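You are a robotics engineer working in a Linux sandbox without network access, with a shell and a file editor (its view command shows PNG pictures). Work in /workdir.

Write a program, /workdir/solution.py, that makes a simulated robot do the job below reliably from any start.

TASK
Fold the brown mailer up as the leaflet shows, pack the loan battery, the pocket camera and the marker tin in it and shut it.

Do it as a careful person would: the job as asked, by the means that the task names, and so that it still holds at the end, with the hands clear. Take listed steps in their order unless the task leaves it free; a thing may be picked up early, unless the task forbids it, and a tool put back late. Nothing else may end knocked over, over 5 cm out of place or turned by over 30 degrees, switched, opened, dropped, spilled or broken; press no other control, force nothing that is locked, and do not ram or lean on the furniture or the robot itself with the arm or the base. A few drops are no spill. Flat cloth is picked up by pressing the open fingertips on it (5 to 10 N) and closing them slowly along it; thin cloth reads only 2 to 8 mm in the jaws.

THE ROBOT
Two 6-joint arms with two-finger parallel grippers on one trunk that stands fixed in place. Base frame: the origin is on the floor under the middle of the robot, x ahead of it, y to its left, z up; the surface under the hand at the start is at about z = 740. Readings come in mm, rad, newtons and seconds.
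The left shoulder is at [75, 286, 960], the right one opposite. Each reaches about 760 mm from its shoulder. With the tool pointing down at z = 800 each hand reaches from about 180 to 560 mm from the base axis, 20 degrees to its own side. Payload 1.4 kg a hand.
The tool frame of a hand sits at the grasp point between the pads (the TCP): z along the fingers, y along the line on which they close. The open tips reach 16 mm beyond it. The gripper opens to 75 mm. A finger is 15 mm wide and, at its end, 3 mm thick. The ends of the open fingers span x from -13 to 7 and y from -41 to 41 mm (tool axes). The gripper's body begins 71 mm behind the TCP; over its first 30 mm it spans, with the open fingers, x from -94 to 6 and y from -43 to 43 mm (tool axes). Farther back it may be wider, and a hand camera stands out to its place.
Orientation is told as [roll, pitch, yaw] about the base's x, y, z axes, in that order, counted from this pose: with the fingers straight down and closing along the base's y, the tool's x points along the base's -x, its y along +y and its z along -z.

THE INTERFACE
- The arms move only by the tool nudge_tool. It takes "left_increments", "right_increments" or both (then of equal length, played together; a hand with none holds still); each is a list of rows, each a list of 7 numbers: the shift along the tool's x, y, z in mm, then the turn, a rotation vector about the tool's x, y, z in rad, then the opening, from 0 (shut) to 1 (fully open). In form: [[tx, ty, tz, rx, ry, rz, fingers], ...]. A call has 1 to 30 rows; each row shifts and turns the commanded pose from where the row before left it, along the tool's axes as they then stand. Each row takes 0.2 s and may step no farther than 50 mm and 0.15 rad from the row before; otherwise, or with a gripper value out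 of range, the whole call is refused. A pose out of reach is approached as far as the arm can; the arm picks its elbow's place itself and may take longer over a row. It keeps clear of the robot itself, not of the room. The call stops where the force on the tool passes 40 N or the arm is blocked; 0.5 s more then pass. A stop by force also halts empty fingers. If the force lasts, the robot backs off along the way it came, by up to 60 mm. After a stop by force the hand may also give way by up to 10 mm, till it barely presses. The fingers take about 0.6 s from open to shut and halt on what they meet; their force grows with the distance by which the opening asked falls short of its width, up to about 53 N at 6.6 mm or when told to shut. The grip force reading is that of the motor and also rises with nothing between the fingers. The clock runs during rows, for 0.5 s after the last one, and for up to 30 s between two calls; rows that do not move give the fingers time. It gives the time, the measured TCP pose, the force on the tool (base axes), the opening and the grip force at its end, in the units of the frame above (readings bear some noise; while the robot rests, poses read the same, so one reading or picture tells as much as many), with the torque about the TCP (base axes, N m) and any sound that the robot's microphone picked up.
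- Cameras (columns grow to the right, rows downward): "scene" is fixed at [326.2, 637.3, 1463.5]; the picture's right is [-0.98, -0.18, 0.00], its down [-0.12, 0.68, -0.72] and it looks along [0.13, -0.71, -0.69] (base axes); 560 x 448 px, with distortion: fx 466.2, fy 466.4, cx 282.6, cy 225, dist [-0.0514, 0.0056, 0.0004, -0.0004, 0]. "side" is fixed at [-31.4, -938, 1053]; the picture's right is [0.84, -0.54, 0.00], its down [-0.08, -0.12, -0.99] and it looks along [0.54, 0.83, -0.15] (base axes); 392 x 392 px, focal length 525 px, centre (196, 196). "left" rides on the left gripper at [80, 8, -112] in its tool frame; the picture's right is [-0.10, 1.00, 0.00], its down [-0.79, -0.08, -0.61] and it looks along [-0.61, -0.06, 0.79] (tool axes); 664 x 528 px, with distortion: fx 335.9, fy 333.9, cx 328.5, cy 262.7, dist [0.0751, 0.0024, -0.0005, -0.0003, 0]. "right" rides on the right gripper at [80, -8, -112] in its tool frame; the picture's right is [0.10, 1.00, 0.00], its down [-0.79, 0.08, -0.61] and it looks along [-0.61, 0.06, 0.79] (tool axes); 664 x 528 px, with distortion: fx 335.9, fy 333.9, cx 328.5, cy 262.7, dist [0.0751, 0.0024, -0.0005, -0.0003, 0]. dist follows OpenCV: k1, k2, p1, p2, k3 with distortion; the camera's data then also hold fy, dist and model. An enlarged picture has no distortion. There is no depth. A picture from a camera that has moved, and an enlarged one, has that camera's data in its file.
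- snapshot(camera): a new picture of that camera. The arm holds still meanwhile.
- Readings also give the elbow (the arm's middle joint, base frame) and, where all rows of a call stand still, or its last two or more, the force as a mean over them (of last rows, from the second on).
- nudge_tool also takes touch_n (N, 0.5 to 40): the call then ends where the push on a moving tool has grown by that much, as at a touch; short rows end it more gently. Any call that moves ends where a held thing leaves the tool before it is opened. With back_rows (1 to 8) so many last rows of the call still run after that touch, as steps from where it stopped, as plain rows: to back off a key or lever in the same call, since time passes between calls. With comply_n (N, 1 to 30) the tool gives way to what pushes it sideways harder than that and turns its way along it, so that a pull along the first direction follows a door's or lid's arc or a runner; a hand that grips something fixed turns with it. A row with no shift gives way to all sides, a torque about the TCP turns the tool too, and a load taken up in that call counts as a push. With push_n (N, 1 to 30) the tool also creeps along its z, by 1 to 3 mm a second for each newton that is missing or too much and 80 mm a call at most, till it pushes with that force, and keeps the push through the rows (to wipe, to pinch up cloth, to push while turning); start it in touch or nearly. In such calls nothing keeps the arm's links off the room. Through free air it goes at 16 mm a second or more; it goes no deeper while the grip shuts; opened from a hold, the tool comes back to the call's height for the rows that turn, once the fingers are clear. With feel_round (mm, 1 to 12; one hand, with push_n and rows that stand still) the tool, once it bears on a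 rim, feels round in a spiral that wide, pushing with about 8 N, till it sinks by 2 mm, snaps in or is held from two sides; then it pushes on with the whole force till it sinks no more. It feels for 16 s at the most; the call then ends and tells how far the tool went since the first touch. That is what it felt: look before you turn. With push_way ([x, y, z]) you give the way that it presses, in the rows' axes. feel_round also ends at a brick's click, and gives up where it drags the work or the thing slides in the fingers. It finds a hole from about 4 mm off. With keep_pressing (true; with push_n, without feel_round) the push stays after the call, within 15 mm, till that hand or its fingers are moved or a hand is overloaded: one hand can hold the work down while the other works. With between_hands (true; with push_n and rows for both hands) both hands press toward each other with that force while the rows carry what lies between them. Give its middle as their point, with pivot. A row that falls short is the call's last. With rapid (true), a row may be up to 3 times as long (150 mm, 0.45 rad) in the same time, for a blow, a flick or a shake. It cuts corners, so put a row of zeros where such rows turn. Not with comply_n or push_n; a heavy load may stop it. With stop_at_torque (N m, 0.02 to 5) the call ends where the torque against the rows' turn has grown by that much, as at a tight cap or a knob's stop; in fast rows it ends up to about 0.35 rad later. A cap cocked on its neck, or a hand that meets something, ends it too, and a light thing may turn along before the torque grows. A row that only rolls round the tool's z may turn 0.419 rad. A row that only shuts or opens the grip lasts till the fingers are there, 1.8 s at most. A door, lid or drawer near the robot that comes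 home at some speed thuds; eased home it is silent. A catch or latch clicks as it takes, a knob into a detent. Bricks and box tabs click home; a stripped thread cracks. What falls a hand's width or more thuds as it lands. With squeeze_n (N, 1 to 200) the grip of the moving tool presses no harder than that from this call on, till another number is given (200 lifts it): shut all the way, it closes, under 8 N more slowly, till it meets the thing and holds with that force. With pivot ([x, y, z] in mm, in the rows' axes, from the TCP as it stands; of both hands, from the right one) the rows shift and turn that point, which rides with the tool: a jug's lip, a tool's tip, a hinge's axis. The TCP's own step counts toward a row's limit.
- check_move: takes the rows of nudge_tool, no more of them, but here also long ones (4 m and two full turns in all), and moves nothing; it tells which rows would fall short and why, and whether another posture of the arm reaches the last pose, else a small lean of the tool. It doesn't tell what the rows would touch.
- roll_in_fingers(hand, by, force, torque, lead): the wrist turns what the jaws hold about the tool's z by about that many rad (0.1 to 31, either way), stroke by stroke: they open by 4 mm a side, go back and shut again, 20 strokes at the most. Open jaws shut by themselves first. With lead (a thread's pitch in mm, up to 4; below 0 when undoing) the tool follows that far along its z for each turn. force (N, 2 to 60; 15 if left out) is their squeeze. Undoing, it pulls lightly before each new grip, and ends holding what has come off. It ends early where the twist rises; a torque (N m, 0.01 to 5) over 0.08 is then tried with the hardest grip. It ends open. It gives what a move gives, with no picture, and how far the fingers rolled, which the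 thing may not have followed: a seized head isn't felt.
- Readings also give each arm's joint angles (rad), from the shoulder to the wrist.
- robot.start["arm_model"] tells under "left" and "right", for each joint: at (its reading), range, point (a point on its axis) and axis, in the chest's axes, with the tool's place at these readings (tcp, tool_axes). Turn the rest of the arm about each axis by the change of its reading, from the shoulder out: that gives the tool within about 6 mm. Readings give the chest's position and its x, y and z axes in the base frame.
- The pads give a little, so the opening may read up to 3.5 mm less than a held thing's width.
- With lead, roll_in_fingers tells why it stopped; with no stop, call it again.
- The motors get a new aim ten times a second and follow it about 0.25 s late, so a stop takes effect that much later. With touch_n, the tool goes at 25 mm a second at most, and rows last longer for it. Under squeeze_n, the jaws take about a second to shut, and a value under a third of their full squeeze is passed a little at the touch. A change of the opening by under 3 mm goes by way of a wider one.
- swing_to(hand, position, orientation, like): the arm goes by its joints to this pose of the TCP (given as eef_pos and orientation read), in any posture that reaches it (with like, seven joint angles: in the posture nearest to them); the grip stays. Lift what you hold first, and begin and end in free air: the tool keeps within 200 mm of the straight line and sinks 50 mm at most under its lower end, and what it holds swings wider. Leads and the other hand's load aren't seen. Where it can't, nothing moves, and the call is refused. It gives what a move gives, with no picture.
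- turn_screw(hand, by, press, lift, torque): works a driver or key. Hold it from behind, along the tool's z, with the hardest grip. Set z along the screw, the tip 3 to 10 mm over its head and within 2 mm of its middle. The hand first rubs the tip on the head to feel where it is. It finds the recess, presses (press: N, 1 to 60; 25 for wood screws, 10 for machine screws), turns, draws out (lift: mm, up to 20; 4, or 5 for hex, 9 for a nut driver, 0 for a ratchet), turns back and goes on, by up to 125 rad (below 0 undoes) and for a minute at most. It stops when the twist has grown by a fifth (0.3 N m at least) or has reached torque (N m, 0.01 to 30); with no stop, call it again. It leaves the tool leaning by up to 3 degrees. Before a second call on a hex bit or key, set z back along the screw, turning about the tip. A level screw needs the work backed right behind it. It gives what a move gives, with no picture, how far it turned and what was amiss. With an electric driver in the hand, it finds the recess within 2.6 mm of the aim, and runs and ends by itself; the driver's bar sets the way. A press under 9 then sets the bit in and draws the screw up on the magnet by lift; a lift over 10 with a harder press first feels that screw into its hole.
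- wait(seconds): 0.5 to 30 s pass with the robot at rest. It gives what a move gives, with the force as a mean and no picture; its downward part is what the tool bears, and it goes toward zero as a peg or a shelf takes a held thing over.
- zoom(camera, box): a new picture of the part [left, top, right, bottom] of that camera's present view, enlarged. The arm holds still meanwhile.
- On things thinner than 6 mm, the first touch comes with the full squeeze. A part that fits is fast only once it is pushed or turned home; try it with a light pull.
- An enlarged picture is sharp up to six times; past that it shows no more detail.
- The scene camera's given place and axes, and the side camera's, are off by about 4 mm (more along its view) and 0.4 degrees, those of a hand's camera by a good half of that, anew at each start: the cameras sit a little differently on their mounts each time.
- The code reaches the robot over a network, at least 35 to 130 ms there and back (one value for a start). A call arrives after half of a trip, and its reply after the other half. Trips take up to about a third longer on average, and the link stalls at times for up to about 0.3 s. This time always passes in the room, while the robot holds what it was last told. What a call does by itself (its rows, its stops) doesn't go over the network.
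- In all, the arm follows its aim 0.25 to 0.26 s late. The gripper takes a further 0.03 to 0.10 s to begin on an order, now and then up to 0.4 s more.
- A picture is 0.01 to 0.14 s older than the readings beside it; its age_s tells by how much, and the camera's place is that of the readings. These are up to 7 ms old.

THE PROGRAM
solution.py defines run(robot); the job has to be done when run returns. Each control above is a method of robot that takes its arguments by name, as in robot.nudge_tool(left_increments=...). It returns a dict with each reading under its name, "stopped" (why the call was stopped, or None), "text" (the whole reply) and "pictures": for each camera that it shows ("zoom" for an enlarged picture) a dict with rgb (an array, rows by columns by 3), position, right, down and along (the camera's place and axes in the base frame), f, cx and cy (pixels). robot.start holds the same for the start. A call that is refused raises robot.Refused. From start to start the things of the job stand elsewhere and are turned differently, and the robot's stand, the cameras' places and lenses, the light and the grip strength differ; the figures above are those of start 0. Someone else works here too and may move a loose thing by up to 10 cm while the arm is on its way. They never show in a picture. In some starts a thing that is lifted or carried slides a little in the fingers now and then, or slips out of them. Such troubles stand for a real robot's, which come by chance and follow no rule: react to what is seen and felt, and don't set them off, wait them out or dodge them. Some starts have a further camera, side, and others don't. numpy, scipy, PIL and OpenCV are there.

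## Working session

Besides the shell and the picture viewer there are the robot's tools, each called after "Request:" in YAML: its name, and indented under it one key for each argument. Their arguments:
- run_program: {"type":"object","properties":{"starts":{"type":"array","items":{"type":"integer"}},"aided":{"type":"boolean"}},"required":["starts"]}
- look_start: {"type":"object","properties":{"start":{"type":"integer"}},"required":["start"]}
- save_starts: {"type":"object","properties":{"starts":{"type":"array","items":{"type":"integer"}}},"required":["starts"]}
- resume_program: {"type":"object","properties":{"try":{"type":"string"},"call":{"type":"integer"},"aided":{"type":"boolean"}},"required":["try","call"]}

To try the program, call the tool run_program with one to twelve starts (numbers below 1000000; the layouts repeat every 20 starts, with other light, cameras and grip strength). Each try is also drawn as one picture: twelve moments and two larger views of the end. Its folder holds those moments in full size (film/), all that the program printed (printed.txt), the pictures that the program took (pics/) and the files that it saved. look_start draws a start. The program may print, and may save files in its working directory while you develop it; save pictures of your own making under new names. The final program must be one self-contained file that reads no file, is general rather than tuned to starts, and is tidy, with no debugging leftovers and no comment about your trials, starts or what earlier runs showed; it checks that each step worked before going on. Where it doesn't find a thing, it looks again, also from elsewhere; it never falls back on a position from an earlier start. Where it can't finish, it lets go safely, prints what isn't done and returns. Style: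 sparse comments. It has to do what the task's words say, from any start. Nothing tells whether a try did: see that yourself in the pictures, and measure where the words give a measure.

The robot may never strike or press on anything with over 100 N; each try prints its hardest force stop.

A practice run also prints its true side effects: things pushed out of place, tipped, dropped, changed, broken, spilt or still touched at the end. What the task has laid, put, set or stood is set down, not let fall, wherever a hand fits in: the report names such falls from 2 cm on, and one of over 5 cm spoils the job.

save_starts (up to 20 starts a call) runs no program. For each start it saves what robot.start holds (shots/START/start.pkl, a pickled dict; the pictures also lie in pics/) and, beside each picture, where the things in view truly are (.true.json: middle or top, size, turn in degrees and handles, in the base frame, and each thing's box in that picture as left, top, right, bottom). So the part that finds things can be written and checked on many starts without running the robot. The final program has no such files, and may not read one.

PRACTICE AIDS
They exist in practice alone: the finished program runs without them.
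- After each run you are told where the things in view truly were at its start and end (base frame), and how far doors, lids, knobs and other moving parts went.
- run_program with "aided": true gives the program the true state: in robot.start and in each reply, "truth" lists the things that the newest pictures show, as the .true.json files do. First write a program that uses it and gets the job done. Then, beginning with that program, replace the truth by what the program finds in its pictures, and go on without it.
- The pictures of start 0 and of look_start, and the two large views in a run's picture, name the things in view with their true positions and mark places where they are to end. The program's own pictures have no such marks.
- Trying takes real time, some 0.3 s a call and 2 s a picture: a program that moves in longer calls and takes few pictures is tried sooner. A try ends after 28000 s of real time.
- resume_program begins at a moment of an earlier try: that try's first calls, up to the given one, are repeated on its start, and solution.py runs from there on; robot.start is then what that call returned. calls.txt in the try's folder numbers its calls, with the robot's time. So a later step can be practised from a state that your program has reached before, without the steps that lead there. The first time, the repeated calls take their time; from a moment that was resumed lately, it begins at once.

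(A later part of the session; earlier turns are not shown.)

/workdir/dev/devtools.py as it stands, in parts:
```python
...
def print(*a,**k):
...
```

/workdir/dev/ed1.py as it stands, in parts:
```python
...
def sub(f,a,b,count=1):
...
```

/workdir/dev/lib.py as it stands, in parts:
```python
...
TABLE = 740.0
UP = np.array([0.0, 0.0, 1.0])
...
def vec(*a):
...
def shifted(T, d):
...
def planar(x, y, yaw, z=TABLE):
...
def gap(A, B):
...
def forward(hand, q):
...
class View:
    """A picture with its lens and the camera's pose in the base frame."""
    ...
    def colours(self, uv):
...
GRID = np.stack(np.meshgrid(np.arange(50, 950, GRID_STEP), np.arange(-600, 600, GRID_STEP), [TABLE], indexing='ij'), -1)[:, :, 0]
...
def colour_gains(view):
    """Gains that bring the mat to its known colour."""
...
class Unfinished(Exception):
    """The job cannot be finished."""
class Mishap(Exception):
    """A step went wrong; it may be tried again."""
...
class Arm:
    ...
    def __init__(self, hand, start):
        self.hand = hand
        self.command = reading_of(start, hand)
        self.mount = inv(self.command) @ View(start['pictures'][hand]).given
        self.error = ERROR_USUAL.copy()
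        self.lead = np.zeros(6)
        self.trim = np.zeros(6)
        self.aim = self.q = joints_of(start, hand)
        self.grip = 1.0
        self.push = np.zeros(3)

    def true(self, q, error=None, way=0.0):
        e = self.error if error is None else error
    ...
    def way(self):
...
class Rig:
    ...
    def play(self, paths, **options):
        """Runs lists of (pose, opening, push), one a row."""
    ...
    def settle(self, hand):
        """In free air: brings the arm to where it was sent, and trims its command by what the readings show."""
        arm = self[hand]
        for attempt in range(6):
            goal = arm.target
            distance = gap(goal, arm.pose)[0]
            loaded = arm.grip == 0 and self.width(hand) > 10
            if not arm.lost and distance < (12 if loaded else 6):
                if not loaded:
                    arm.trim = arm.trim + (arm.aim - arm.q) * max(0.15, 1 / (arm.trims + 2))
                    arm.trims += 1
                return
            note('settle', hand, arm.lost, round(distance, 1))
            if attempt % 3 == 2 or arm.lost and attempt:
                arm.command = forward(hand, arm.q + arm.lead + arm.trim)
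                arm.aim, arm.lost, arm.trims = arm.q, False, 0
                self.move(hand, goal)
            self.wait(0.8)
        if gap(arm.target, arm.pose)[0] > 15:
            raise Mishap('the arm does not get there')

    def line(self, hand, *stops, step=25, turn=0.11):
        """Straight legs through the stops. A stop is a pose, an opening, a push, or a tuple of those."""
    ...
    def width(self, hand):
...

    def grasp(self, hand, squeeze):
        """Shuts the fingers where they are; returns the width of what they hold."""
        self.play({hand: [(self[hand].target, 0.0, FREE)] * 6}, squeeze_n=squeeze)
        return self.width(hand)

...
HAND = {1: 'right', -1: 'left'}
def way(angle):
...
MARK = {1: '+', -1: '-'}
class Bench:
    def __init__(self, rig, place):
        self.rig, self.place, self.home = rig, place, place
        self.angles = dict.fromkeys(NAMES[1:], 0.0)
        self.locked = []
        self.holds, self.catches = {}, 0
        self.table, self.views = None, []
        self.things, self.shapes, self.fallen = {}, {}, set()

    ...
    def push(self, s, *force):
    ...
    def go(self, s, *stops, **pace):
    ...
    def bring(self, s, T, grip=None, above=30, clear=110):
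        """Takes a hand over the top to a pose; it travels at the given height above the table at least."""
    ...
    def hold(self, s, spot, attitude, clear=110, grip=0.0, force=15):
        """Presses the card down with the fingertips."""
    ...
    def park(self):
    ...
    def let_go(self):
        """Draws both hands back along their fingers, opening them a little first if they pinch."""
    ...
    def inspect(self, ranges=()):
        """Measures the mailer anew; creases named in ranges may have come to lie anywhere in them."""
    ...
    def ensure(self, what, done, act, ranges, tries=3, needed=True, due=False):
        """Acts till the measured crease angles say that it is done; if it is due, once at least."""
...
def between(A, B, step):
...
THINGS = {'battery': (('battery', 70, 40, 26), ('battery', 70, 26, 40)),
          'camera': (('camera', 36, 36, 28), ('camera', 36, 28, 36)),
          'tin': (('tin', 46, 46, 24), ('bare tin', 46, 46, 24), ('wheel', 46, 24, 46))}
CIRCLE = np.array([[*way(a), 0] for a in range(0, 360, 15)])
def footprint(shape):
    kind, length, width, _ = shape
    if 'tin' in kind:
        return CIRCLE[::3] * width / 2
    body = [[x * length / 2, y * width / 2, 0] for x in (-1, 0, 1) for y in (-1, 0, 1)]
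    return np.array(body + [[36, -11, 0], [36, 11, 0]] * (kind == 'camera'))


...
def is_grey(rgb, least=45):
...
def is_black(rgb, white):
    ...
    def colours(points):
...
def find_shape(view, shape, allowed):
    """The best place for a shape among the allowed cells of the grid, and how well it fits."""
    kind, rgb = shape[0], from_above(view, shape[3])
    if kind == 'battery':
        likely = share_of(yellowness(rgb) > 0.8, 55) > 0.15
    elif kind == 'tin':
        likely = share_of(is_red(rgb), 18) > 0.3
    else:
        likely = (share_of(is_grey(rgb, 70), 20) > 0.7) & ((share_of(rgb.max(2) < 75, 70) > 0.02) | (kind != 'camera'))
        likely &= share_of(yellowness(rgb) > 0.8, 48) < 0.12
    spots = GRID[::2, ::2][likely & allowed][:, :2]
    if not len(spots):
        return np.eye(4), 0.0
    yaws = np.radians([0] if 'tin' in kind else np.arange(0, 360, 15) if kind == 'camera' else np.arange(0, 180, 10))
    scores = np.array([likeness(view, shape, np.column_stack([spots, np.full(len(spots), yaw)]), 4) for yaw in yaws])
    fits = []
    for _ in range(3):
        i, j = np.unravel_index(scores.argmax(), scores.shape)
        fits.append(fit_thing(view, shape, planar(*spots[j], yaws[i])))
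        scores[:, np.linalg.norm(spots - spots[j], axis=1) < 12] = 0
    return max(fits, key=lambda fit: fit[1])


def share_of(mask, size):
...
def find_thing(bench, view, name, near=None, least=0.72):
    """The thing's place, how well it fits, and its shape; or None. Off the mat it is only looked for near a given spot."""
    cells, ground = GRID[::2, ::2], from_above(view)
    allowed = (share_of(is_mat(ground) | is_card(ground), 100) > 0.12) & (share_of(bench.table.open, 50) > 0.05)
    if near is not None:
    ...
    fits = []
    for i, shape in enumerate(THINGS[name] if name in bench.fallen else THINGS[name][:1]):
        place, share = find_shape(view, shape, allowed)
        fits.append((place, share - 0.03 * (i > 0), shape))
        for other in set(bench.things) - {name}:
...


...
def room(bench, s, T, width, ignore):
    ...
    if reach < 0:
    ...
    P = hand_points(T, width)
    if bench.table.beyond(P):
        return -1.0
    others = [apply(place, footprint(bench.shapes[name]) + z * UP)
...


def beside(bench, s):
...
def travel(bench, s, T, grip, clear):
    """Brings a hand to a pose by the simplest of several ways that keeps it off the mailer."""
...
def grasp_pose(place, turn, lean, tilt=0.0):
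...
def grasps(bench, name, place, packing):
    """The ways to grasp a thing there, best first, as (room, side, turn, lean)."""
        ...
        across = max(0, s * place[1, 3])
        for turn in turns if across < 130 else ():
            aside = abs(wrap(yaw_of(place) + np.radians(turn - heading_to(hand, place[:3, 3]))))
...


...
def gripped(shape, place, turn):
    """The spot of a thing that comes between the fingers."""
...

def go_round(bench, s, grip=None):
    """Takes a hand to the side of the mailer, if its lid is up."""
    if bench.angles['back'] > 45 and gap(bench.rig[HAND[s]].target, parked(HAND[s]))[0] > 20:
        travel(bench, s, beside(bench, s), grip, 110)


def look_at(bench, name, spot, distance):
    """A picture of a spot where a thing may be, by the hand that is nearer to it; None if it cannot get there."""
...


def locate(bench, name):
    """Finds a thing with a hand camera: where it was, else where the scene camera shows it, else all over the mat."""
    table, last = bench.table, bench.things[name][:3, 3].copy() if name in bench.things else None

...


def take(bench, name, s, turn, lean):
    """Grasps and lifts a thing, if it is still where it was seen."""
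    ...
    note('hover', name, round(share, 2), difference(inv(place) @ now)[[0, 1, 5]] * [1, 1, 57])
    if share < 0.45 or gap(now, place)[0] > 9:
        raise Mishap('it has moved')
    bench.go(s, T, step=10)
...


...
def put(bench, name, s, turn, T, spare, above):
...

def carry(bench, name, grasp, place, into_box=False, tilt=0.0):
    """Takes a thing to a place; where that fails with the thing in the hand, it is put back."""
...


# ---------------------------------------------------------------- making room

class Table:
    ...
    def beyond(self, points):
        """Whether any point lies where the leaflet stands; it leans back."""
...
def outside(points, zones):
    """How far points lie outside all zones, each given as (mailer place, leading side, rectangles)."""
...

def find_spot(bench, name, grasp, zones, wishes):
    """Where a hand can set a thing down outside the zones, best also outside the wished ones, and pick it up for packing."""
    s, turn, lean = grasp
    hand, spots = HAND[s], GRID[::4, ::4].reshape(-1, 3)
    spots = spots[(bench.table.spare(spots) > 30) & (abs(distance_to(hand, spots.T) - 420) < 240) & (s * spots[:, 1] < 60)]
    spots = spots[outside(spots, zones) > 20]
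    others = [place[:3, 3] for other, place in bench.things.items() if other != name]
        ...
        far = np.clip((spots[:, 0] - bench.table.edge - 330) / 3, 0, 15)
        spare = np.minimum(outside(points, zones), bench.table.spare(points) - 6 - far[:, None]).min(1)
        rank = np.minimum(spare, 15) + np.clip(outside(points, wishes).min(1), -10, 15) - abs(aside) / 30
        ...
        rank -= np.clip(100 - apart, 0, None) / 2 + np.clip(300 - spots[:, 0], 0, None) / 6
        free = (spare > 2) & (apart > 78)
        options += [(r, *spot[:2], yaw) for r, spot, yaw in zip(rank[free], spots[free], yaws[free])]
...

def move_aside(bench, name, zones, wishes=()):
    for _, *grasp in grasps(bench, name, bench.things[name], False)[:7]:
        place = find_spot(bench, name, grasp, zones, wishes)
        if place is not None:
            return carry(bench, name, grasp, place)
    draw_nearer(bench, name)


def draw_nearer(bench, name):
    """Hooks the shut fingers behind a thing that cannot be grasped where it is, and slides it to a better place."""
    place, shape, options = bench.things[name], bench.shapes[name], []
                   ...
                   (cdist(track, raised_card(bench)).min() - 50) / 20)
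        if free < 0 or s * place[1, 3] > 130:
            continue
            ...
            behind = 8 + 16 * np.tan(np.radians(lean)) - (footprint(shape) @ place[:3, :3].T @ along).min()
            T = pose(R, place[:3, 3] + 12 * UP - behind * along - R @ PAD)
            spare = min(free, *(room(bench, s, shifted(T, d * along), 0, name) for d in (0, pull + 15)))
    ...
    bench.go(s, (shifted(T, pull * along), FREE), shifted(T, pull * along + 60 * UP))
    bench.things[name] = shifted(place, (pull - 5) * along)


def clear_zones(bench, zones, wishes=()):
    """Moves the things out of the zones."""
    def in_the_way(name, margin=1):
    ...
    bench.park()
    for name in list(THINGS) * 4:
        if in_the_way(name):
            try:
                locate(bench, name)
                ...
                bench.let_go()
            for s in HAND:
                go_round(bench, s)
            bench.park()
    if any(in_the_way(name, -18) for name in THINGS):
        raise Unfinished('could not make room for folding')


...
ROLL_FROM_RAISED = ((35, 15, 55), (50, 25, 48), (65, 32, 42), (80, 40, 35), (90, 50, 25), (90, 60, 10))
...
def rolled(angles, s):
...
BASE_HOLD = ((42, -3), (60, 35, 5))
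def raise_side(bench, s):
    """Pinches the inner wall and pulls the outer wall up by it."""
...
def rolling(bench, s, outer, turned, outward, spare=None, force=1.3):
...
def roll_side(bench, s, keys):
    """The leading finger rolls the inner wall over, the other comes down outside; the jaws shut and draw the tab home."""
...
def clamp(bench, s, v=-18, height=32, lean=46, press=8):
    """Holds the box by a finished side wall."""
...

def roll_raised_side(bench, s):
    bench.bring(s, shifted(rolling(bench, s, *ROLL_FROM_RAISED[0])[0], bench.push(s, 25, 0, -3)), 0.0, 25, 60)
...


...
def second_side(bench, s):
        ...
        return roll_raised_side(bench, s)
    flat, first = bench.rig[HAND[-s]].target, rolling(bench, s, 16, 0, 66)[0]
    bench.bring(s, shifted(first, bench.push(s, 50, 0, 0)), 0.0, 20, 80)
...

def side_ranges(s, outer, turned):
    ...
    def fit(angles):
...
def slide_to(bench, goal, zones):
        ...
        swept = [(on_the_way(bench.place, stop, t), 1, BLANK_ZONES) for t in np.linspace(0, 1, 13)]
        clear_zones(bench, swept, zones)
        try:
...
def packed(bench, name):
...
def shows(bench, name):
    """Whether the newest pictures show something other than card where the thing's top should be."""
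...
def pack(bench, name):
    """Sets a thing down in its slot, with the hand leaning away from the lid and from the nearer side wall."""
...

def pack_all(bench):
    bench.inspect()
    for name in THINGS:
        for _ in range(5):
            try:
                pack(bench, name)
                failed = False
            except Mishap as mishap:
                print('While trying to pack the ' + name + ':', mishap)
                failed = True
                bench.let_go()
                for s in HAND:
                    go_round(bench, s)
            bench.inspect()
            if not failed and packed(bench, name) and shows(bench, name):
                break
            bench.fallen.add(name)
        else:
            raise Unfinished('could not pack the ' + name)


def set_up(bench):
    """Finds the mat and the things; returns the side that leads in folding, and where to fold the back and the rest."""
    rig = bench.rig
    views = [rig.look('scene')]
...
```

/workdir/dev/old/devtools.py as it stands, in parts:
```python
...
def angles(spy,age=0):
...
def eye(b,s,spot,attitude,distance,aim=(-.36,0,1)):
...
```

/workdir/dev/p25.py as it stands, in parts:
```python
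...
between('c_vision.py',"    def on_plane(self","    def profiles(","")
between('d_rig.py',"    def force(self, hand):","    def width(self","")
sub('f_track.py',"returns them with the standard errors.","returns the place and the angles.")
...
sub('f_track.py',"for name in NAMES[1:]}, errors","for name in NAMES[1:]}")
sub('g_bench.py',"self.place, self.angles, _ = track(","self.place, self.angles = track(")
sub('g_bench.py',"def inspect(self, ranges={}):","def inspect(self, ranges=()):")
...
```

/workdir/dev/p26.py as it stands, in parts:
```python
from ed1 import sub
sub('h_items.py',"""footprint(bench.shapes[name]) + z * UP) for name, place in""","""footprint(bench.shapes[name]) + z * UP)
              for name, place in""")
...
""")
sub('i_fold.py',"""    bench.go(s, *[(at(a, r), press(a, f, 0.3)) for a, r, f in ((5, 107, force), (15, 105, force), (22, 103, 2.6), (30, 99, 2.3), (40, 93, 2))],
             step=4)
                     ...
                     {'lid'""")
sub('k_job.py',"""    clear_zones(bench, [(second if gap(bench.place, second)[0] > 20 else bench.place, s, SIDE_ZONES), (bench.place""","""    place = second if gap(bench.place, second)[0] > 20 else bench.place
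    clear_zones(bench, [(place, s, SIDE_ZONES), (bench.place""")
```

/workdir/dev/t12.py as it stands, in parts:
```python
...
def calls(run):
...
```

```bash
cd /workdir/dev; python3 t40.py 080; for s in 111 112 117; do echo == $s; grep -v "support\|FOUND\| hold \|SEE" ../runs/080_start$s/notes.txt | cut -c1-150 | head -40; done
```

```text
tart111 lift a side fl l 18@131; raise the back l 17@148; lift a side fl r 16@115;  r 7@66;  l 6@66
tart112 lift a side fl r 17@150; raise the back r 17@166; lift a side fl l 15@122;  r 7@78;  l 7@66
tart117 lift a side fl l 17@152; raise the back l 15@168; lift a side fl r 15@110;  l 7@51;  r 5@62
== 111
   35 scene [ 0.   0.  -0.1  0.1 -0.4  0. ]
   48 STAGE lay the blank out 
   48 table 295.5 -407.5 220.0 1 [405. -15.]
   53 hover battery 1.0 [-0.  -5.8  0.2]
   56 width battery 39.7
   57 width battery 39.7
   58 put battery [-2.3 -0.6 -3.6]
   67 drag (array([-178. ,    0. ,    1.6]), array([178. ,   0. ,   1.6])) 1.0 1.0 [[-7.9  7.  -0.8]
 [-2.   7.4  0.4]]
   79 hover tin 1.0 [-0.1  1.   0. ]
   82 width tin 44.4
   83 width tin 44.4
   84 put tin [-0.4 -1.5 -1.1]
   102 scene [ 0.   0.  -0.1  0.1 -0.4  0. ]
   107 STAGE raise the back wall 
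   107 STEP start the front and back creases
   107 STEP lift a side flap
   145 STEP raise the back wall
   156 STAGE make room at the sides 
Stopped: test ends. Not done: make room at the sides; raise the front wall and fold the ears in; fold and lock the side walls; pack the battery, the c
END t 310.0 calls 159 cpu 8
== 112
   35 scene [ 0.   0.  -0.   0.  -0.2  0. ]
   48 STAGE lay the blank out 
   48 table 283.0 -292.5 330.0 -1 [405.    4.7]
   53 hover camera 0.83 [-0.7  1.3 -0.6]
   56 width camera 35.5
   57 width camera 35.5
   58 put camera [-2.5  0.  -2.9]
   68 drag (array([-178. ,    0. ,    1.6]), array([122. ,   0. ,   1.6])) 1.0 1.0 [[-14.4   4.   -0.2]
 [ 16.5  10.7   0.3]]
   79 drag (array([-178. ,    0. ,    1.6]), array([178. ,   0. ,   1.6])) 1.0 1.0 [[-11.3  -0.5  -0.3]
 [ -4.2  -4.3   0.7]]
   91 hover battery 0.96 [-0.4 -0.8 -0. ]
   94 width battery 39.7
   95 width battery 39.7
   96 put battery [-0.9 -0.5 -0.4]
   114 scene [-0.   0.   0.3 -0.3 -0.3 -0. ]
   119 STAGE raise the back wall 
   119 STEP start the front and back creases
   119 STEP lift a side flap
   157 STEP raise the back wall
   168 STAGE make room at the sides 
Stopped: test ends. Not done: make room at the sides; raise the front wall and fold the ears in; fold and lock the side walls; pack the battery, the c
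END t 341.2 calls 171 cpu 8
== 117
   35 scene [-0.   0.  -0.2  0.2  0.4 -0. ]
   48 STAGE lay the blank out 
   48 table 285.5 -342.5 277.5 1 [405.   -8.1]
   52 drag (array([-178. ,    0. ,    1.6]), array([178. ,   0. ,   1.6])) 1.0 1.0 [[-16.4   5.   -0.1]
 [-12.1   4.6  -0. ]]
   63 drag (array([-178. ,    0. ,    1.6]), array([178. ,   0. ,   1.6])) 1.0 1.0 [[-13.1   1.4  -0.5]
 [ 13.1  -2.7  -0. ]]
   75 hover tin 1.0 [ 0.7 -0.7  0. ]
   78 width tin 44.5
   79 width tin 44.5
   80 put tin [-1.3 -0.4 -1.4]
   100 scene [ 0.   0.   0.  -0.   0.4  0. ]
   105 STAGE raise the back wall 
   105 STEP start the front and back creases
   105 STEP lift a side flap
   116 STEP lift a side flap
   124 STEP lift a side flap
   159 STEP raise the back wall
   170 STAGE make room at the sides 
Stopped: test ends. Not done: make room at the sides; raise the front wall and fold the ears in; fold and lock the side walls; pack the battery, the c
END t 345.2 calls 173 cpu 8
```

```bash
cd /workdir/runs; for s in 111 112; do echo == $s; paste <(sed -n '46,75p' 078_start$s/calls.txt) <(sed -n '46,75p' 080_start$s/calls.txt); done; ls 078_start111/pics/*.png | sed -n '20,36p' | xargs -n1 basename | tr '\n' ' '; echo; ls 080_start111/pics/*.png | sed -n '20,36p' | xargs -n1 basename | tr '\n' ' '
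```

```text
== 111
46 62.1 s nudge_tool	46 62.1 s nudge_tool
47 62.1 s snapshot	47 62.2 s snapshot
48 64.1 s nudge_tool	48 64.2 s nudge_tool
49 66.1 s nudge_tool	49 66.4 s nudge_tool
50 69.4 s nudge_tool	50 69.8 s nudge_tool
51 69.5 s snapshot	51 69.8 s snapshot
52 74.1 s nudge_tool	52 73.8 s nudge_tool
53 75.5 s wait	53 73.9 s snapshot
54 76.2 s nudge_tool	54 75.5 s nudge_tool
55 77.6 s wait	55 78.4 s nudge_tool
56 78.3 s nudge_tool	56 79.4 s nudge_tool
57 79.7 s wait	57 83.3 s nudge_tool
58 80.4 s nudge_tool	58 85.0 s nudge_tool
59 81.8 s wait	59 86.4 s nudge_tool
60 82.5 s nudge_tool	60 87.9 s nudge_tool
61 83.9 s wait	61 89.6 s nudge_tool
62 84.6 s nudge_tool	62 89.6 s snapshot
63 86.0 s wait	63 92.5 s nudge_tool
64 87.3 s nudge_tool	64 93.4 s nudge_tool
65 89.5 s nudge_tool	65 96.6 s nudge_tool
66 93.1 s nudge_tool	66 98.8 s nudge_tool
67 94.4 s wait	67 101.2 s nudge_tool
68 95.4 s nudge_tool	68 102.7 s nudge_tool
69 96.7 s wait	69 104.7 s nudge_tool
70 100.1 s nudge_tool	70 107.9 s nudge_tool
71 100.2 s snapshot	71 111.0 s nudge_tool
72 104.9 s nudge_tool	72 111.1 s zoom
73 106.3 s wait	73 111.1 s snapshot
74 107.1 s nudge_tool	74 111.2 s snapshot
75 108.4 s wait	75 114.3 s nudge_tool
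== 112
46 65.2 s nudge_tool	46 64.4 s nudge_tool
47 65.3 s snapshot	47 64.5 s snapshot
48 67.4 s nudge_tool	48 66.6 s nudge_tool
49 69.3 s nudge_tool	49 68.6 s nudge_tool
50 72.5 s nudge_tool	50 71.7 s nudge_tool
51 72.6 s snapshot	51 71.8 s snapshot
52 75.4 s nudge_tool	52 74.6 s nudge_tool
53 75.5 s snapshot	53 74.7 s snapshot
54 77.1 s nudge_tool	54 76.3 s nudge_tool
55 80.0 s nudge_tool	55 79.1 s nudge_tool
56 81.0 s nudge_tool	56 80.2 s nudge_tool
57 83.3 s nudge_tool	57 82.5 s nudge_tool
58 85.1 s nudge_tool	58 84.3 s nudge_tool
59 86.3 s nudge_tool	59 85.5 s nudge_tool
60 88.0 s nudge_tool	60 87.2 s nudge_tool
61 89.7 s nudge_tool	61 88.9 s nudge_tool
62 89.8 s snapshot	62 89.0 s snapshot
63 92.2 s nudge_tool	63 91.4 s nudge_tool
64 93.2 s nudge_tool	64 92.4 s nudge_tool
65 96.0 s nudge_tool	65 95.3 s nudge_tool
66 98.3 s nudge_tool	66 97.5 s nudge_tool
67 101.1 s nudge_tool	67 100.3 s nudge_tool
68 102.2 s nudge_tool	68 101.3 s nudge_tool
69 103.8 s nudge_tool	69 102.9 s nudge_tool
70 106.4 s nudge_tool	70 105.6 s nudge_tool
71 109.7 s nudge_tool	71 108.8 s nudge_tool
72 112.9 s nudge_tool	72 112.2 s nudge_tool
73 113.0 s zoom	73 112.4 s zoom
74 113.1 s snapshot	74 112.5 s snapshot
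75 113.2 s snapshot	75 112.6 s snapshot
043_zoom.png 044_scene.png 046_left.png 050_left.png 053_right.png 057_right.png 062_left.png 087_left.png 111_left.png 135_left.png 137_left.png 148_left.png 160_zoom.png 161_right.png 162_left.png 165_right.png 167_right.png 
043_zoom.png 044_scene.png 046_left.png 050_left.png 053_right.png 057_right.png 062_left.png 065_left.png 076_left.png 090_zoom.png 091_right.png 092_left.png 096_right.png 098_right.png 109_right.png 112_left.png 115_left.png 
```

```bash
cd /workdir/runs; paste <(sed -n '76,92p' 078_start112/calls.txt) <(sed -n '76,92p' 080_start112/calls.txt) <(sed -n '104,120p' 078_start117/calls.txt) <(sed -n '104,120p' 080_start117/calls.txt) <(sed -n '121,137p' 078_start117/calls.txt) <(sed -n '121,137p' 080_start117/calls.txt) | sed 's/nudge_tool/n/g; s/snapshot/snap/g'; python3 - <<'EOF'
import pickle,numpy as np
np.set_printoptions(precision=2,suppress=True,linewidth=200)
f=open('/workdir/runs/080_start112/calls.pk','rb')
while True:
    try: n,k,a,r=pickle.load(f)
    except EOFError: break
    if 76<=n<=82 and k=='nudge_tool': print(n,len(a.get('left_increments',[])),r['left_eef_pos'],r['left_joint angles'],r['left_contact_force'],r['right_eef_pos'],r['right_joint angles'])
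EOF
cd ../dev; python3 m2.py 4 1600 100:-22..-14 118:-8..-4
```

```text
76 119.5 s n	76 115.8 s n	104 166.3 s n	104 164.9 s snap	121 202.1 s zoom	121 201.0 s n
77 122.3 s n	77 118.4 s n	105 167.3 s n	105 165.0 s snap	122 202.2 s snap	122 204.6 s n
78 124.6 s n	78 120.6 s n	106 168.7 s n	106 169.1 s n	123 206.2 s n	123 204.7 s zoom
79 127.3 s n	79 122.1 s n	107 172.7 s n	107 170.1 s n	124 206.9 s n	124 204.8 s snap
80 129.5 s n	80 123.7 s n	108 173.5 s n	108 171.7 s n	125 208.2 s n	125 209.1 s n
81 131.7 s n	81 125.7 s n	109 174.5 s n	109 175.7 s n	126 211.3 s n	126 209.9 s n
82 132.9 s n	82 129.0 s n	110 179.5 s n	110 176.5 s n	127 214.4 s n	127 210.9 s n
83 134.3 s wait	83 132.2 s n	111 181.7 s n	111 177.5 s n	128 215.6 s n	128 215.7 s n
84 135.2 s n	84 132.3 s zoom	112 185.3 s n	112 182.3 s n	129 218.4 s n	129 217.7 s n
85 136.6 s wait	85 132.4 s snap	113 185.4 s zoom	113 184.3 s n	130 220.8 s n	130 221.4 s n
86 139.0 s n	86 132.6 s snap	114 185.5 s snap	114 188.0 s n	131 223.6 s n	131 221.5 s zoom
87 140.2 s n	87 135.5 s n	115 189.8 s n	115 188.1 s zoom	132 226.6 s n	132 221.6 s snap
88 141.6 s wait	88 137.8 s n	116 190.6 s n	116 188.1 s snap	133 231.2 s n	133 225.4 s n
89 142.4 s n	89 137.9 s snap	117 191.6 s n	117 192.4 s n	134 232.2 s n	134 226.2 s n
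90 143.9 s wait	90 141.1 s n	118 196.4 s n	118 193.2 s n	135 233.7 s n	135 227.4 s n
91 146.3 s n	91 141.2 s snap	119 198.4 s n	119 194.2 s n	136 240.3 s n	136 230.6 s n
92 146.4 s zoom	92 142.9 s n	120 202.0 s n	120 199.0 s n	137 241.5 s n	137 233.7 s n
76 11 [300.4, 329.4, 958.1] [-0.11, -0.002, 0.0, 1.906, 1.175, 1.564, -0.096] [-0.3, -0.5, -0.3] [293.1, -332.7, 960.4] [-0.094, 0.045, 0.0, 1.861, 1.253, 1.607, -0.098]
77 8 [453.2, 176.8, 828.0] [0.298, 0.742, 0.0, 1.407, 0.913, 1.566, 0.023] [0.8, -0.1, 0.1] [417.5, -163.5, 826.8] [0.377, 0.714, 0.0, 1.471, 0.958, 1.602, 0.01]
78 8 [450.1, 178.0, 757.2] [0.298, 0.862, 0.0, 1.499, 0.71, 1.564, 0.023] [1.5, 0.0, 5.7] [416.9, -164.3, 757.8] [0.375, 0.841, 0.0, 1.55, 0.759, 1.602, 0.01]
79 4 [402.5, 171.6, 757.4] [0.346, 0.757, 0.0, 1.705, 0.648, 1.55, 0.031] [4.0, -1.1, 3.9] [408.8, -177.6, 758.4] [0.356, 0.827, 0.0, 1.58, 0.773, 1.613, 0.003]
80 5 [402.4, 171.5, 825.7] [0.353, 0.59, 0.0, 1.677, 0.805, 1.567, 0.028] [0.5, -0.8, -0.3] [408.9, -177.3, 827.7] [0.353, 0.672, 0.0, 1.543, 0.937, 1.604, 0.007]
81 7 [300.5, 331.1, 958.5] [-0.113, -0.005, 0.0, 1.908, 1.173, 1.566, -0.101] [0.9, -0.4, -0.1] [293.1, -331.9, 961.7] [-0.091, 0.04, 0.0, 1.861, 1.253, 1.611, -0.091]
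82 13 [345.1, 109.7, 944.1] [0.478, -0.11, 0.0, 2.168, 0.469, 1.218, -0.492] [0.1, -0.8, -0.1] [293.0, -332.6, 961.8] [-0.093, 0.04, 0.0, 1.861, 1.253, 1.613, -0.093]
```

View /workdir/pics/m.png

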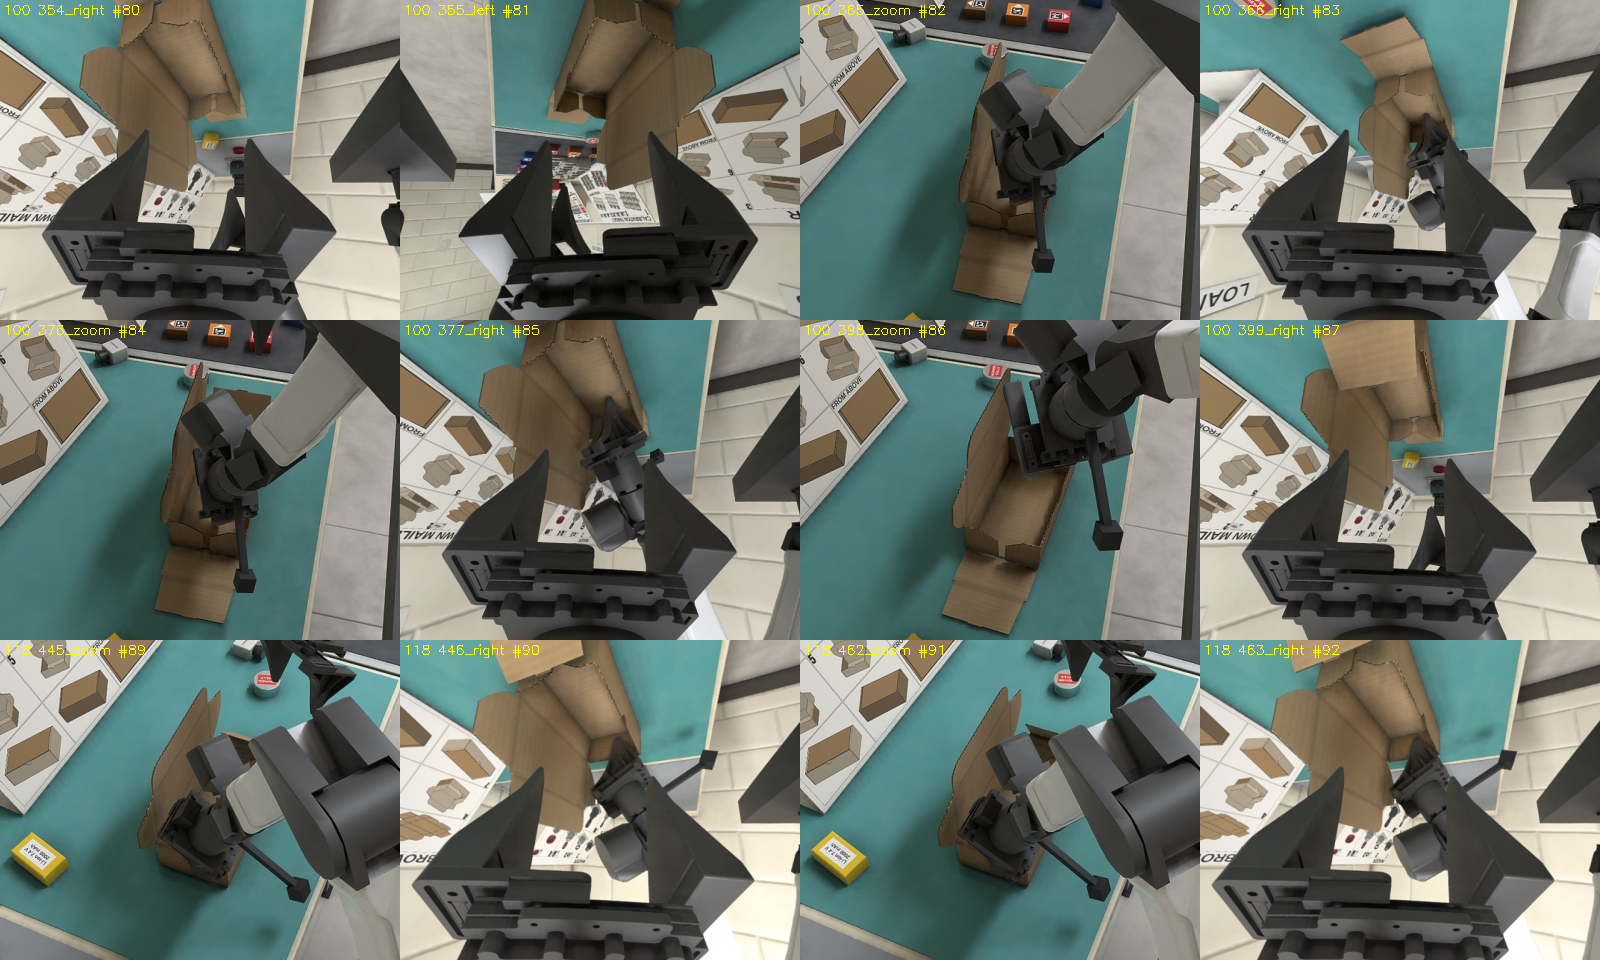

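```bash
cd /workdir/dev; cat > p27.py <<'EOF'
from ed1 import sub, between
# poses that the arm did not reach are avoided
sub('d_rig.py',"        self.push = np.zeros(3)\n","        self.push = np.zeros(3)\n        self.barred = []\n")
sub('d_rig.py',"            raise Mishap('the arm does not get there')","            arm.barred.append(arm.target)\n            arm.command, arm.aim = forward(hand, arm.q + arm.lead + arm.trim), arm.q\n            raise Mishap('the arm does not get there')")
sub('d_rig.py',"            loaded = arm.grip == 0 and self.width(hand) > 10\n","            loaded = self.loaded(hand)\n")
sub('d_rig.py',"    def grasp(self, hand, squeeze):","""    def loaded(self, hand):
        return self[hand].grip == 0 and self.width(hand) > 15

    def lower(self, hand):
        \"\"\"Lowers a hand till what it holds meets something.\"\"\"
        now = self[hand].target
        try:
            self.play({hand: self.line(hand, shifted(now, min(0, TABLE + 14 - now[2, 3]) * UP), step=5)}, touch_n=7)
        except Mishap:
            pass

    def grasp(self, hand, squeeze):""")
sub('h_items.py',"    if bench.table.beyond(P):\n","    if bench.table.beyond(P) or any(np.less(gap(T, X), (80, 0.3)).all() for X in bench.rig[HAND[s]].barred):\n")
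# hover check
sub('g_bench.py',"self.things, self.shapes, self.fallen = {}, {}, set()","self.things, self.shapes, self.doubted, self.fallen = {}, {}, {}, set()")
sub('h_items.py',"""    if share < 0.45 or gap(now, place)[0] > 9:
""","""    found_there_twice = gap(bench.doubted.pop(name, np.eye(4)), place)[0] < 8
    if (share < 0.45 or gap(now, place)[0] > 9) and not found_there_twice:
        bench.doubted[name] = place
""")
between('h_items.py',"def carry(bench","# ---------------------------------------------------------------- making room",'''def put_back(bench, name, s, turn, lean):
    """Returns a held thing to where it was taken from or, if the arm does not get there, sets it down where it is."""
    T = grasp_pose(gripped(bench.shapes[name], bench.things[name], turn), turn, lean)
    for _ in range(3):
        try:
            if gap(T, bench.rig[HAND[s]].target)[0] > 30:
                go_round(bench, s)
                travel(bench, s, shifted(T, 35 * UP), None, 72)
            return bench.go(s, T, 1.0, step=8)
        except Mishap as mishap:
            print('While trying to put the ' + name + ' back:', mishap)
    bench.rig.lower(HAND[s])
    bench.rig.dropped = bench.rig[HAND[s]].pose


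def carry(bench, name, grasp, place, into_box=False, tilt=0.0):
    """Takes a thing to a place; where that fails with the thing in the hand, it is put back."""
    s, turn, lean = grasp
    bench.rig.dropped = None
    try:
        take(bench, name, s, turn, lean)
        if into_box:
            go_round(bench, s)
        spare, above = (2.2, 62) if into_box else (7, 35)
        put(bench, name, s, turn, grasp_pose(gripped(bench.shapes[name], place, turn), turn, lean, tilt), spare, above)
    except Mishap:
        if bench.rig.loaded(HAND[s]):
            put_back(bench, name, s, turn, lean)
        if bench.rig.dropped is not None:
            bench.things[name] = planar(*bench.rig.dropped[:2, 3], 0)
            bench.fallen.add(name)
        raise
    bench.things[name] = place


''')
# crowded mat
sub('h_items.py',"def find_spot(bench, name, grasp, zones, wishes):","def find_spot(bench, name, grasp, zones, wishes, crowd):")
sub('h_items.py','''best also outside the wished ones, and pick it up for packing."""''','''best also outside the wished ones, and pick it up for packing.
    It may crowd the zones and the other things by so many mm."""''')
sub('h_items.py',"outside(spots, zones) > 20]","outside(spots, zones) > 20 - crowd]")
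sub('h_items.py',"np.minimum(outside(points, zones), bench","np.minimum(outside(points, zones) + crowd, bench")
sub('h_items.py',"(apart > 78)","(apart > 78 - crowd)")
between('h_items.py',"def move_aside(bench","def draw_nearer",'''def move_aside(bench, name, zones, wishes=()):
    found = grasps(bench, name, bench.things[name], False)[:7]
    for crowd, (_, *grasp) in itertools.product((0, 14), found):
        place = find_spot(bench, name, grasp, zones, wishes, crowd)
        if place is not None:
            return carry(bench, name, grasp, place)
    draw_nearer(bench, name, zones if found else ())


''')
sub('h_items.py',"def draw_nearer(bench, name):","def draw_nearer(bench, name, zones):")
sub('h_items.py','''and slides it to a better place."""''','''and slides it to a better place,
    no deeper into the zones. A camera that stands upright is laid over that way."""''')
sub('h_items.py',"        if free < 0 or s * place[1, 3] > 130:","        if free < 0 or s * place[1, 3] > 130 or outside(track, zones).min() < min(25, outside(place[:3, 3], zones)):")
sub('h_items.py',"place[:3, 3] + 12 * UP - behind * along","place[:3, 3] + (44 if shape[0] == 'upright' else 12) * UP - behind * along")
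sub('h_items.py',"bench.things[name] = shifted(place, (pull - 5) * along)","bench.things[name] = shifted(place, (40 if shape[0] == 'upright' else pull - 5) * along)")
sub('h_items.py',"def clear_zones(bench, zones, wishes=()):\n    \"\"\"Moves the things out of the zones.\"\"\"","def clear_zones(bench, zones, wishes=(), allowed=22):\n    \"\"\"Moves the things out of the zones; one that finds no other place may reach into them by the allowed mm.\"\"\"")
sub('h_items.py',"""    for name in list(THINGS) * 4:
        if in_the_way(name):
""","""    for attempt, name in itertools.product(range(4), THINGS):
        if in_the_way(name, 1 if attempt < 2 else -15):
""")
sub('h_items.py',"in_the_way(name, -18)","in_the_way(name, -allowed)")
sub('k_job.py',"clear_zones(bench, swept, zones)","clear_zones(bench, swept, zones, 50)")
# camera on its back
sub('h_items.py',"('camera', 36, 28, 36)),","('camera', 36, 28, 36), ('upright', 36, 28, 36)),")
sub('h_items.py',"""    if 'tin' in kind:
        return edge.mean(1) *""","""    if kind == 'upright':
        lens = is_black(colours(np.vstack([CIRCLE[::3] * r for r in (7, 10)]) + 54 * UP), inner[..., 1].max(1)[:, None])
        return np.minimum(1, edge.mean(1) / 0.8) * lens.mean(1)
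    if 'tin' in kind:
        return edge.mean(1) *""")
sub('h_items.py',"""    elif kind == 'tin':
        likely =""","""    elif kind == 'upright':
        likely = (share_of(is_grey(rgb, 70), 40) > 0.25) & (share_of(rgb.max(2) < 90, 45) > 0.08)
    elif kind == 'tin':
        likely =""")
sub('h_items.py',"""        place, share = find_shape(view, shape, allowed)
""","""        if shape[0] == 'upright' and max(fit[1] for fit in fits) > 0.66:
            break
        place, share = find_shape(view, shape, allowed)
""")
sub('h_items.py',"for turn in turns if across < 130 else ():","for turn in turns if across < 130 and kind != 'upright' else ():")
# packing order
between('k_job.py',"def pack_all(bench):","def set_up(bench):",'''def pack_all(bench):
    """Packs the things in turn; one that has failed twice lets the next go first, which may be in its way."""
    bench.inspect()
    waiting, failures = list(THINGS), dict.fromkeys(THINGS, 0)
    while waiting:
        name = waiting.pop(0)
        try:
            pack(bench, name)
            failed = False
        except Mishap as mishap:
            print('While trying to pack the ' + name + ':', mishap)
            failed = True
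            bench.let_go()
            stand_back(bench)
        bench.inspect()
        if failed or not packed(bench, name) or not shows(bench, name):
            bench.fallen.add(name)
            failures[name] += 1
            waiting.insert(int(failures[name] > 1), name)
            if failures[name] > 6:
                raise Unfinished('could not pack the ' + name)


''')
sub('k_job.py',"""    locate(bench, name)
    if packed(bench, name):""","""    stand_back(bench)
    locate(bench, name)
    if packed(bench, name):""")
sub('h_items.py',"""            for s in HAND:
                go_round(bench, s)
            bench.park()""","""            stand_back(bench)
            bench.park()""")
sub('h_items.py',"def look_at(bench","""def stand_back(bench):
    for s in HAND:
        go_round(bench, s)


def look_at(bench""")
sub('h_items.py',"def go_round(bench, s, grip=None):","def go_round(bench, s):")
sub('h_items.py',"travel(bench, s, beside(bench, s), grip, 110)","travel(bench, s, beside(bench, s), None, 110)")
# half-rolled side wall
between('i_fold.py',"def roll_raised_side(bench, s):","    flat, first = bench.rig","""def ready_to_roll(angles, s, raised_by):
    return angles['outer' + MARK[s]] > raised_by or rolled(angles, s) > 58


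def roll_raised_side(bench, s):
    \"\"\"Rolls a side that stands off the table; one that is half rolled already is met where its inner wall is.\"\"\"
    keys, turned = ROLL_FROM_RAISED, rolled(bench.angles, s)
    if turned > 58:
        outer = np.linspace(np.clip(bench.angles['outer' + MARK[s]] - 12, 0, 50), 90, 7)
        turned = np.interp(outer, (70, 90), (min(turned - 8, 88), 62))
        keys = np.column_stack([outer, turned, np.interp(outer + turned, (50, 120, 140, 150), (55, 35, 25, 10))])
    bench.bring(s, shifted(rolling(bench, s, *keys[0])[0], bench.push(s, 25, 0, -3)), 0.0, 25, 60)
    roll_side(bench, s, keys)


def first_side(bench, s):
    bench.ensure('raise the first side wall', lambda a: ready_to_roll(a, s, 28), lambda: raise_side(bench, s), side_ranges(s, 70, 60))
    bench.hold(-s, *BASE_HOLD)
    roll_raised_side(bench, s)


def second_side(bench, s):
    \"\"\"The other hand tilts the box by its finished wall, so that the fingers get under the flat flap.\"\"\"
    clamp(bench, -s, -5, 16, 35, 16)
    if ready_to_roll(bench.angles, s, 35):
        return roll_raised_side(bench, s)
""")
EOF
python3 p27.py && python3 build.py final && python3 lint.py
grep -h "SEE" ../runs/074_*/notes.txt | grep -o " o[+-]=[0-9]* t[+-]=[0-9]* i[+-]=[0-9-]*" | sort | uniq -c | sort -rn | head -30 | tr '\n' ';'
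cat > t41.py <<'EOF'
import json,sys,glob
from lib import *
def view(f):
    p=json.load(open(f[:-4]+'.json')); p['rgb']=cv2.imread(f)[...,::-1]; v=View(p); return View(p,None,colour_gains(v))
fs=sorted(glob.glob('/workdir/runs/078_start113/pics/*.png'))
cells=GRID[::2,::2]
def test(f,near):
    v=view(f); allowed=np.linalg.norm(cells[...,:2]-near,axis=2)<90
    print(f[-22:],[(s[0],np.round(p[:2,3]).tolist(),round(float(x),2)) for s in THINGS['camera'] for p,x in [find_shape(v,s,allowed)]])
for f in fs[88:122]:
    if 'right' in f or 'zoom' in f: test(f,vec(326,-298))
fs=sorted(glob.glob('/workdir/runs/078_start119/pics/*.png'))
for i in(112,113): test(fs[i],vec(503,-320))
EOF
python3 t41.py
```

```text
UNUSED global run
2439 lines; longest 136 []
t113/pics/421_zoom.png [('camera', [353.0, -341.0], 0.47), ('camera', [352.0, -331.0], 0.38), ('upright', [359.0, -342.0], 0.76)]
113/pics/422_right.png [('camera', [0.0, 0.0], 0.0), ('camera', [0.0, 0.0], 0.0), ('upright', [0.0, 0.0], 0.0)]
t113/pics/439_zoom.png [('camera', [352.0, -341.0], 0.42), ('camera', [348.0, -330.0], 0.34), ('upright', [359.0, -343.0], 0.7)]
113/pics/440_right.png [('camera', [0.0, 0.0], 0.0), ('camera', [0.0, 0.0], 0.0), ('upright', [0.0, 0.0], 0.0)]
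113/pics/444_right.png [('camera', [406.0, -352.0], 0.23), ('camera', [408.0, -352.0], 0.41), ('upright', [394.0, -360.0], 0.34)]
113/pics/446_right.png [('camera', [0.0, 0.0], 0.0), ('camera', [408.0, -346.0], 0.42), ('upright', [403.0, -354.0], 0.56)]
t113/pics/467_zoom.png [('camera', [335.0, -282.0], 0.5), ('camera', [338.0, -275.0], 0.52), ('upright', [330.0, -287.0], 0.71)]
113/pics/468_right.png [('camera', [0.0, 0.0], 0.0), ('camera', [0.0, 0.0], 0.0), ('upright', [0.0, 0.0], 0.0)]
113/pics/472_right.png [('camera', [369.0, -349.0], 0.36), ('camera', [367.0, -344.0], 0.5), ('upright', [368.0, -358.0], 0.71)]
113/pics/474_right.png [('camera', [329.0, -356.0], 0.38), ('camera', [331.0, -364.0], 0.4), ('upright', [319.0, -299.0], 1.0)]
t113/pics/475_zoom.png [('camera', [333.0, -283.0], 0.64), ('camera', [336.0, -277.0], 0.7), ('upright', [330.0, -285.0], 0.99)]
113/pics/477_right.png [('camera', [374.0, -339.0], 0.4), ('camera', [242.0, -338.0], 0.55), ('upright', [315.0, -290.0], 1.0)]
113/pics/480_right.png [('camera', [345.0, -356.0], 0.39), ('camera', [340.0, -351.0], 0.48), ('upright', [322.0, -300.0], 0.82)]
113/pics/482_right.png [('camera', [0.0, 0.0], 0.0), ('camera', [0.0, 0.0], 0.0), ('upright', [0.0, 0.0], 0.0)]
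113/pics/491_right.png [('camera', [0.0, 0.0], 0.0), ('camera', [0.0, 0.0], 0.0), ('upright', [0.0, 0.0], 0.0)]
113/pics/494_right.png [('camera', [0.0, 0.0], 0.0), ('camera', [0.0, 0.0], 0.0), ('upright', [0.0, 0.0], 0.0)]
113/pics/497_right.png [('camera', [0.0, 0.0], 0.0), ('camera', [0.0, 0.0], 0.0), ('upright', [0.0, 0.0], 0.0)]
113/pics/500_right.png [('camera', [372.0, -354.0], 0.32), ('camera', [366.0, -345.0], 0.47), ('upright', [367.0, -359.0], 0.75)]
113/pics/502_right.png [('camera', [325.0, -356.0], 0.34), ('camera', [324.0, -352.0], 0.46), ('upright', [319.0, -298.0], 1.0)]
t113/pics/503_zoom.png [('camera', [334.0, -282.0], 0.57), ('camera', [336.0, -277.0], 0.64), ('upright', [330.0, -285.0], 1.0)]
113/pics/505_right.png [('camera', [372.0, -336.0], 0.43), ('camera', [242.0, -338.0], 0.56), ('upright', [315.0, -292.0], 0.98)]
113/pics/508_right.png [('camera', [283.0, -361.0], 0.42), ('camera', [282.0, -360.0], 0.44), ('upright', [312.0, -283.0], 0.78)]
113/pics/510_right.png [('camera', [346.0, -356.0], 0.41), ('camera', [342.0, -351.0], 0.49), ('upright', [345.0, -379.0], 0.79)]
113/pics/512_right.png [('camera', [0.0, 0.0], 0.0), ('camera', [0.0, 0.0], 0.0), ('upright', [0.0, 0.0], 0.0)]
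113/pics/514_right.png [('camera', [0.0, 0.0], 0.0), ('camera', [0.0, 0.0], 0.0), ('upright', [0.0, 0.0], 0.0)]
119/pics/503_right.png [('camera', [490.0, -316.0], 1.0), ('camera', [486.0, -315.0], 0.82), ('upright', [540.0, -375.0], 0.87)]
t119/pics/510_zoom.png [('camera', [495.0, -327.0], 0.85), ('camera', [497.0, -316.0], 0.63), ('upright', [501.0, -313.0], 0.4)]
```

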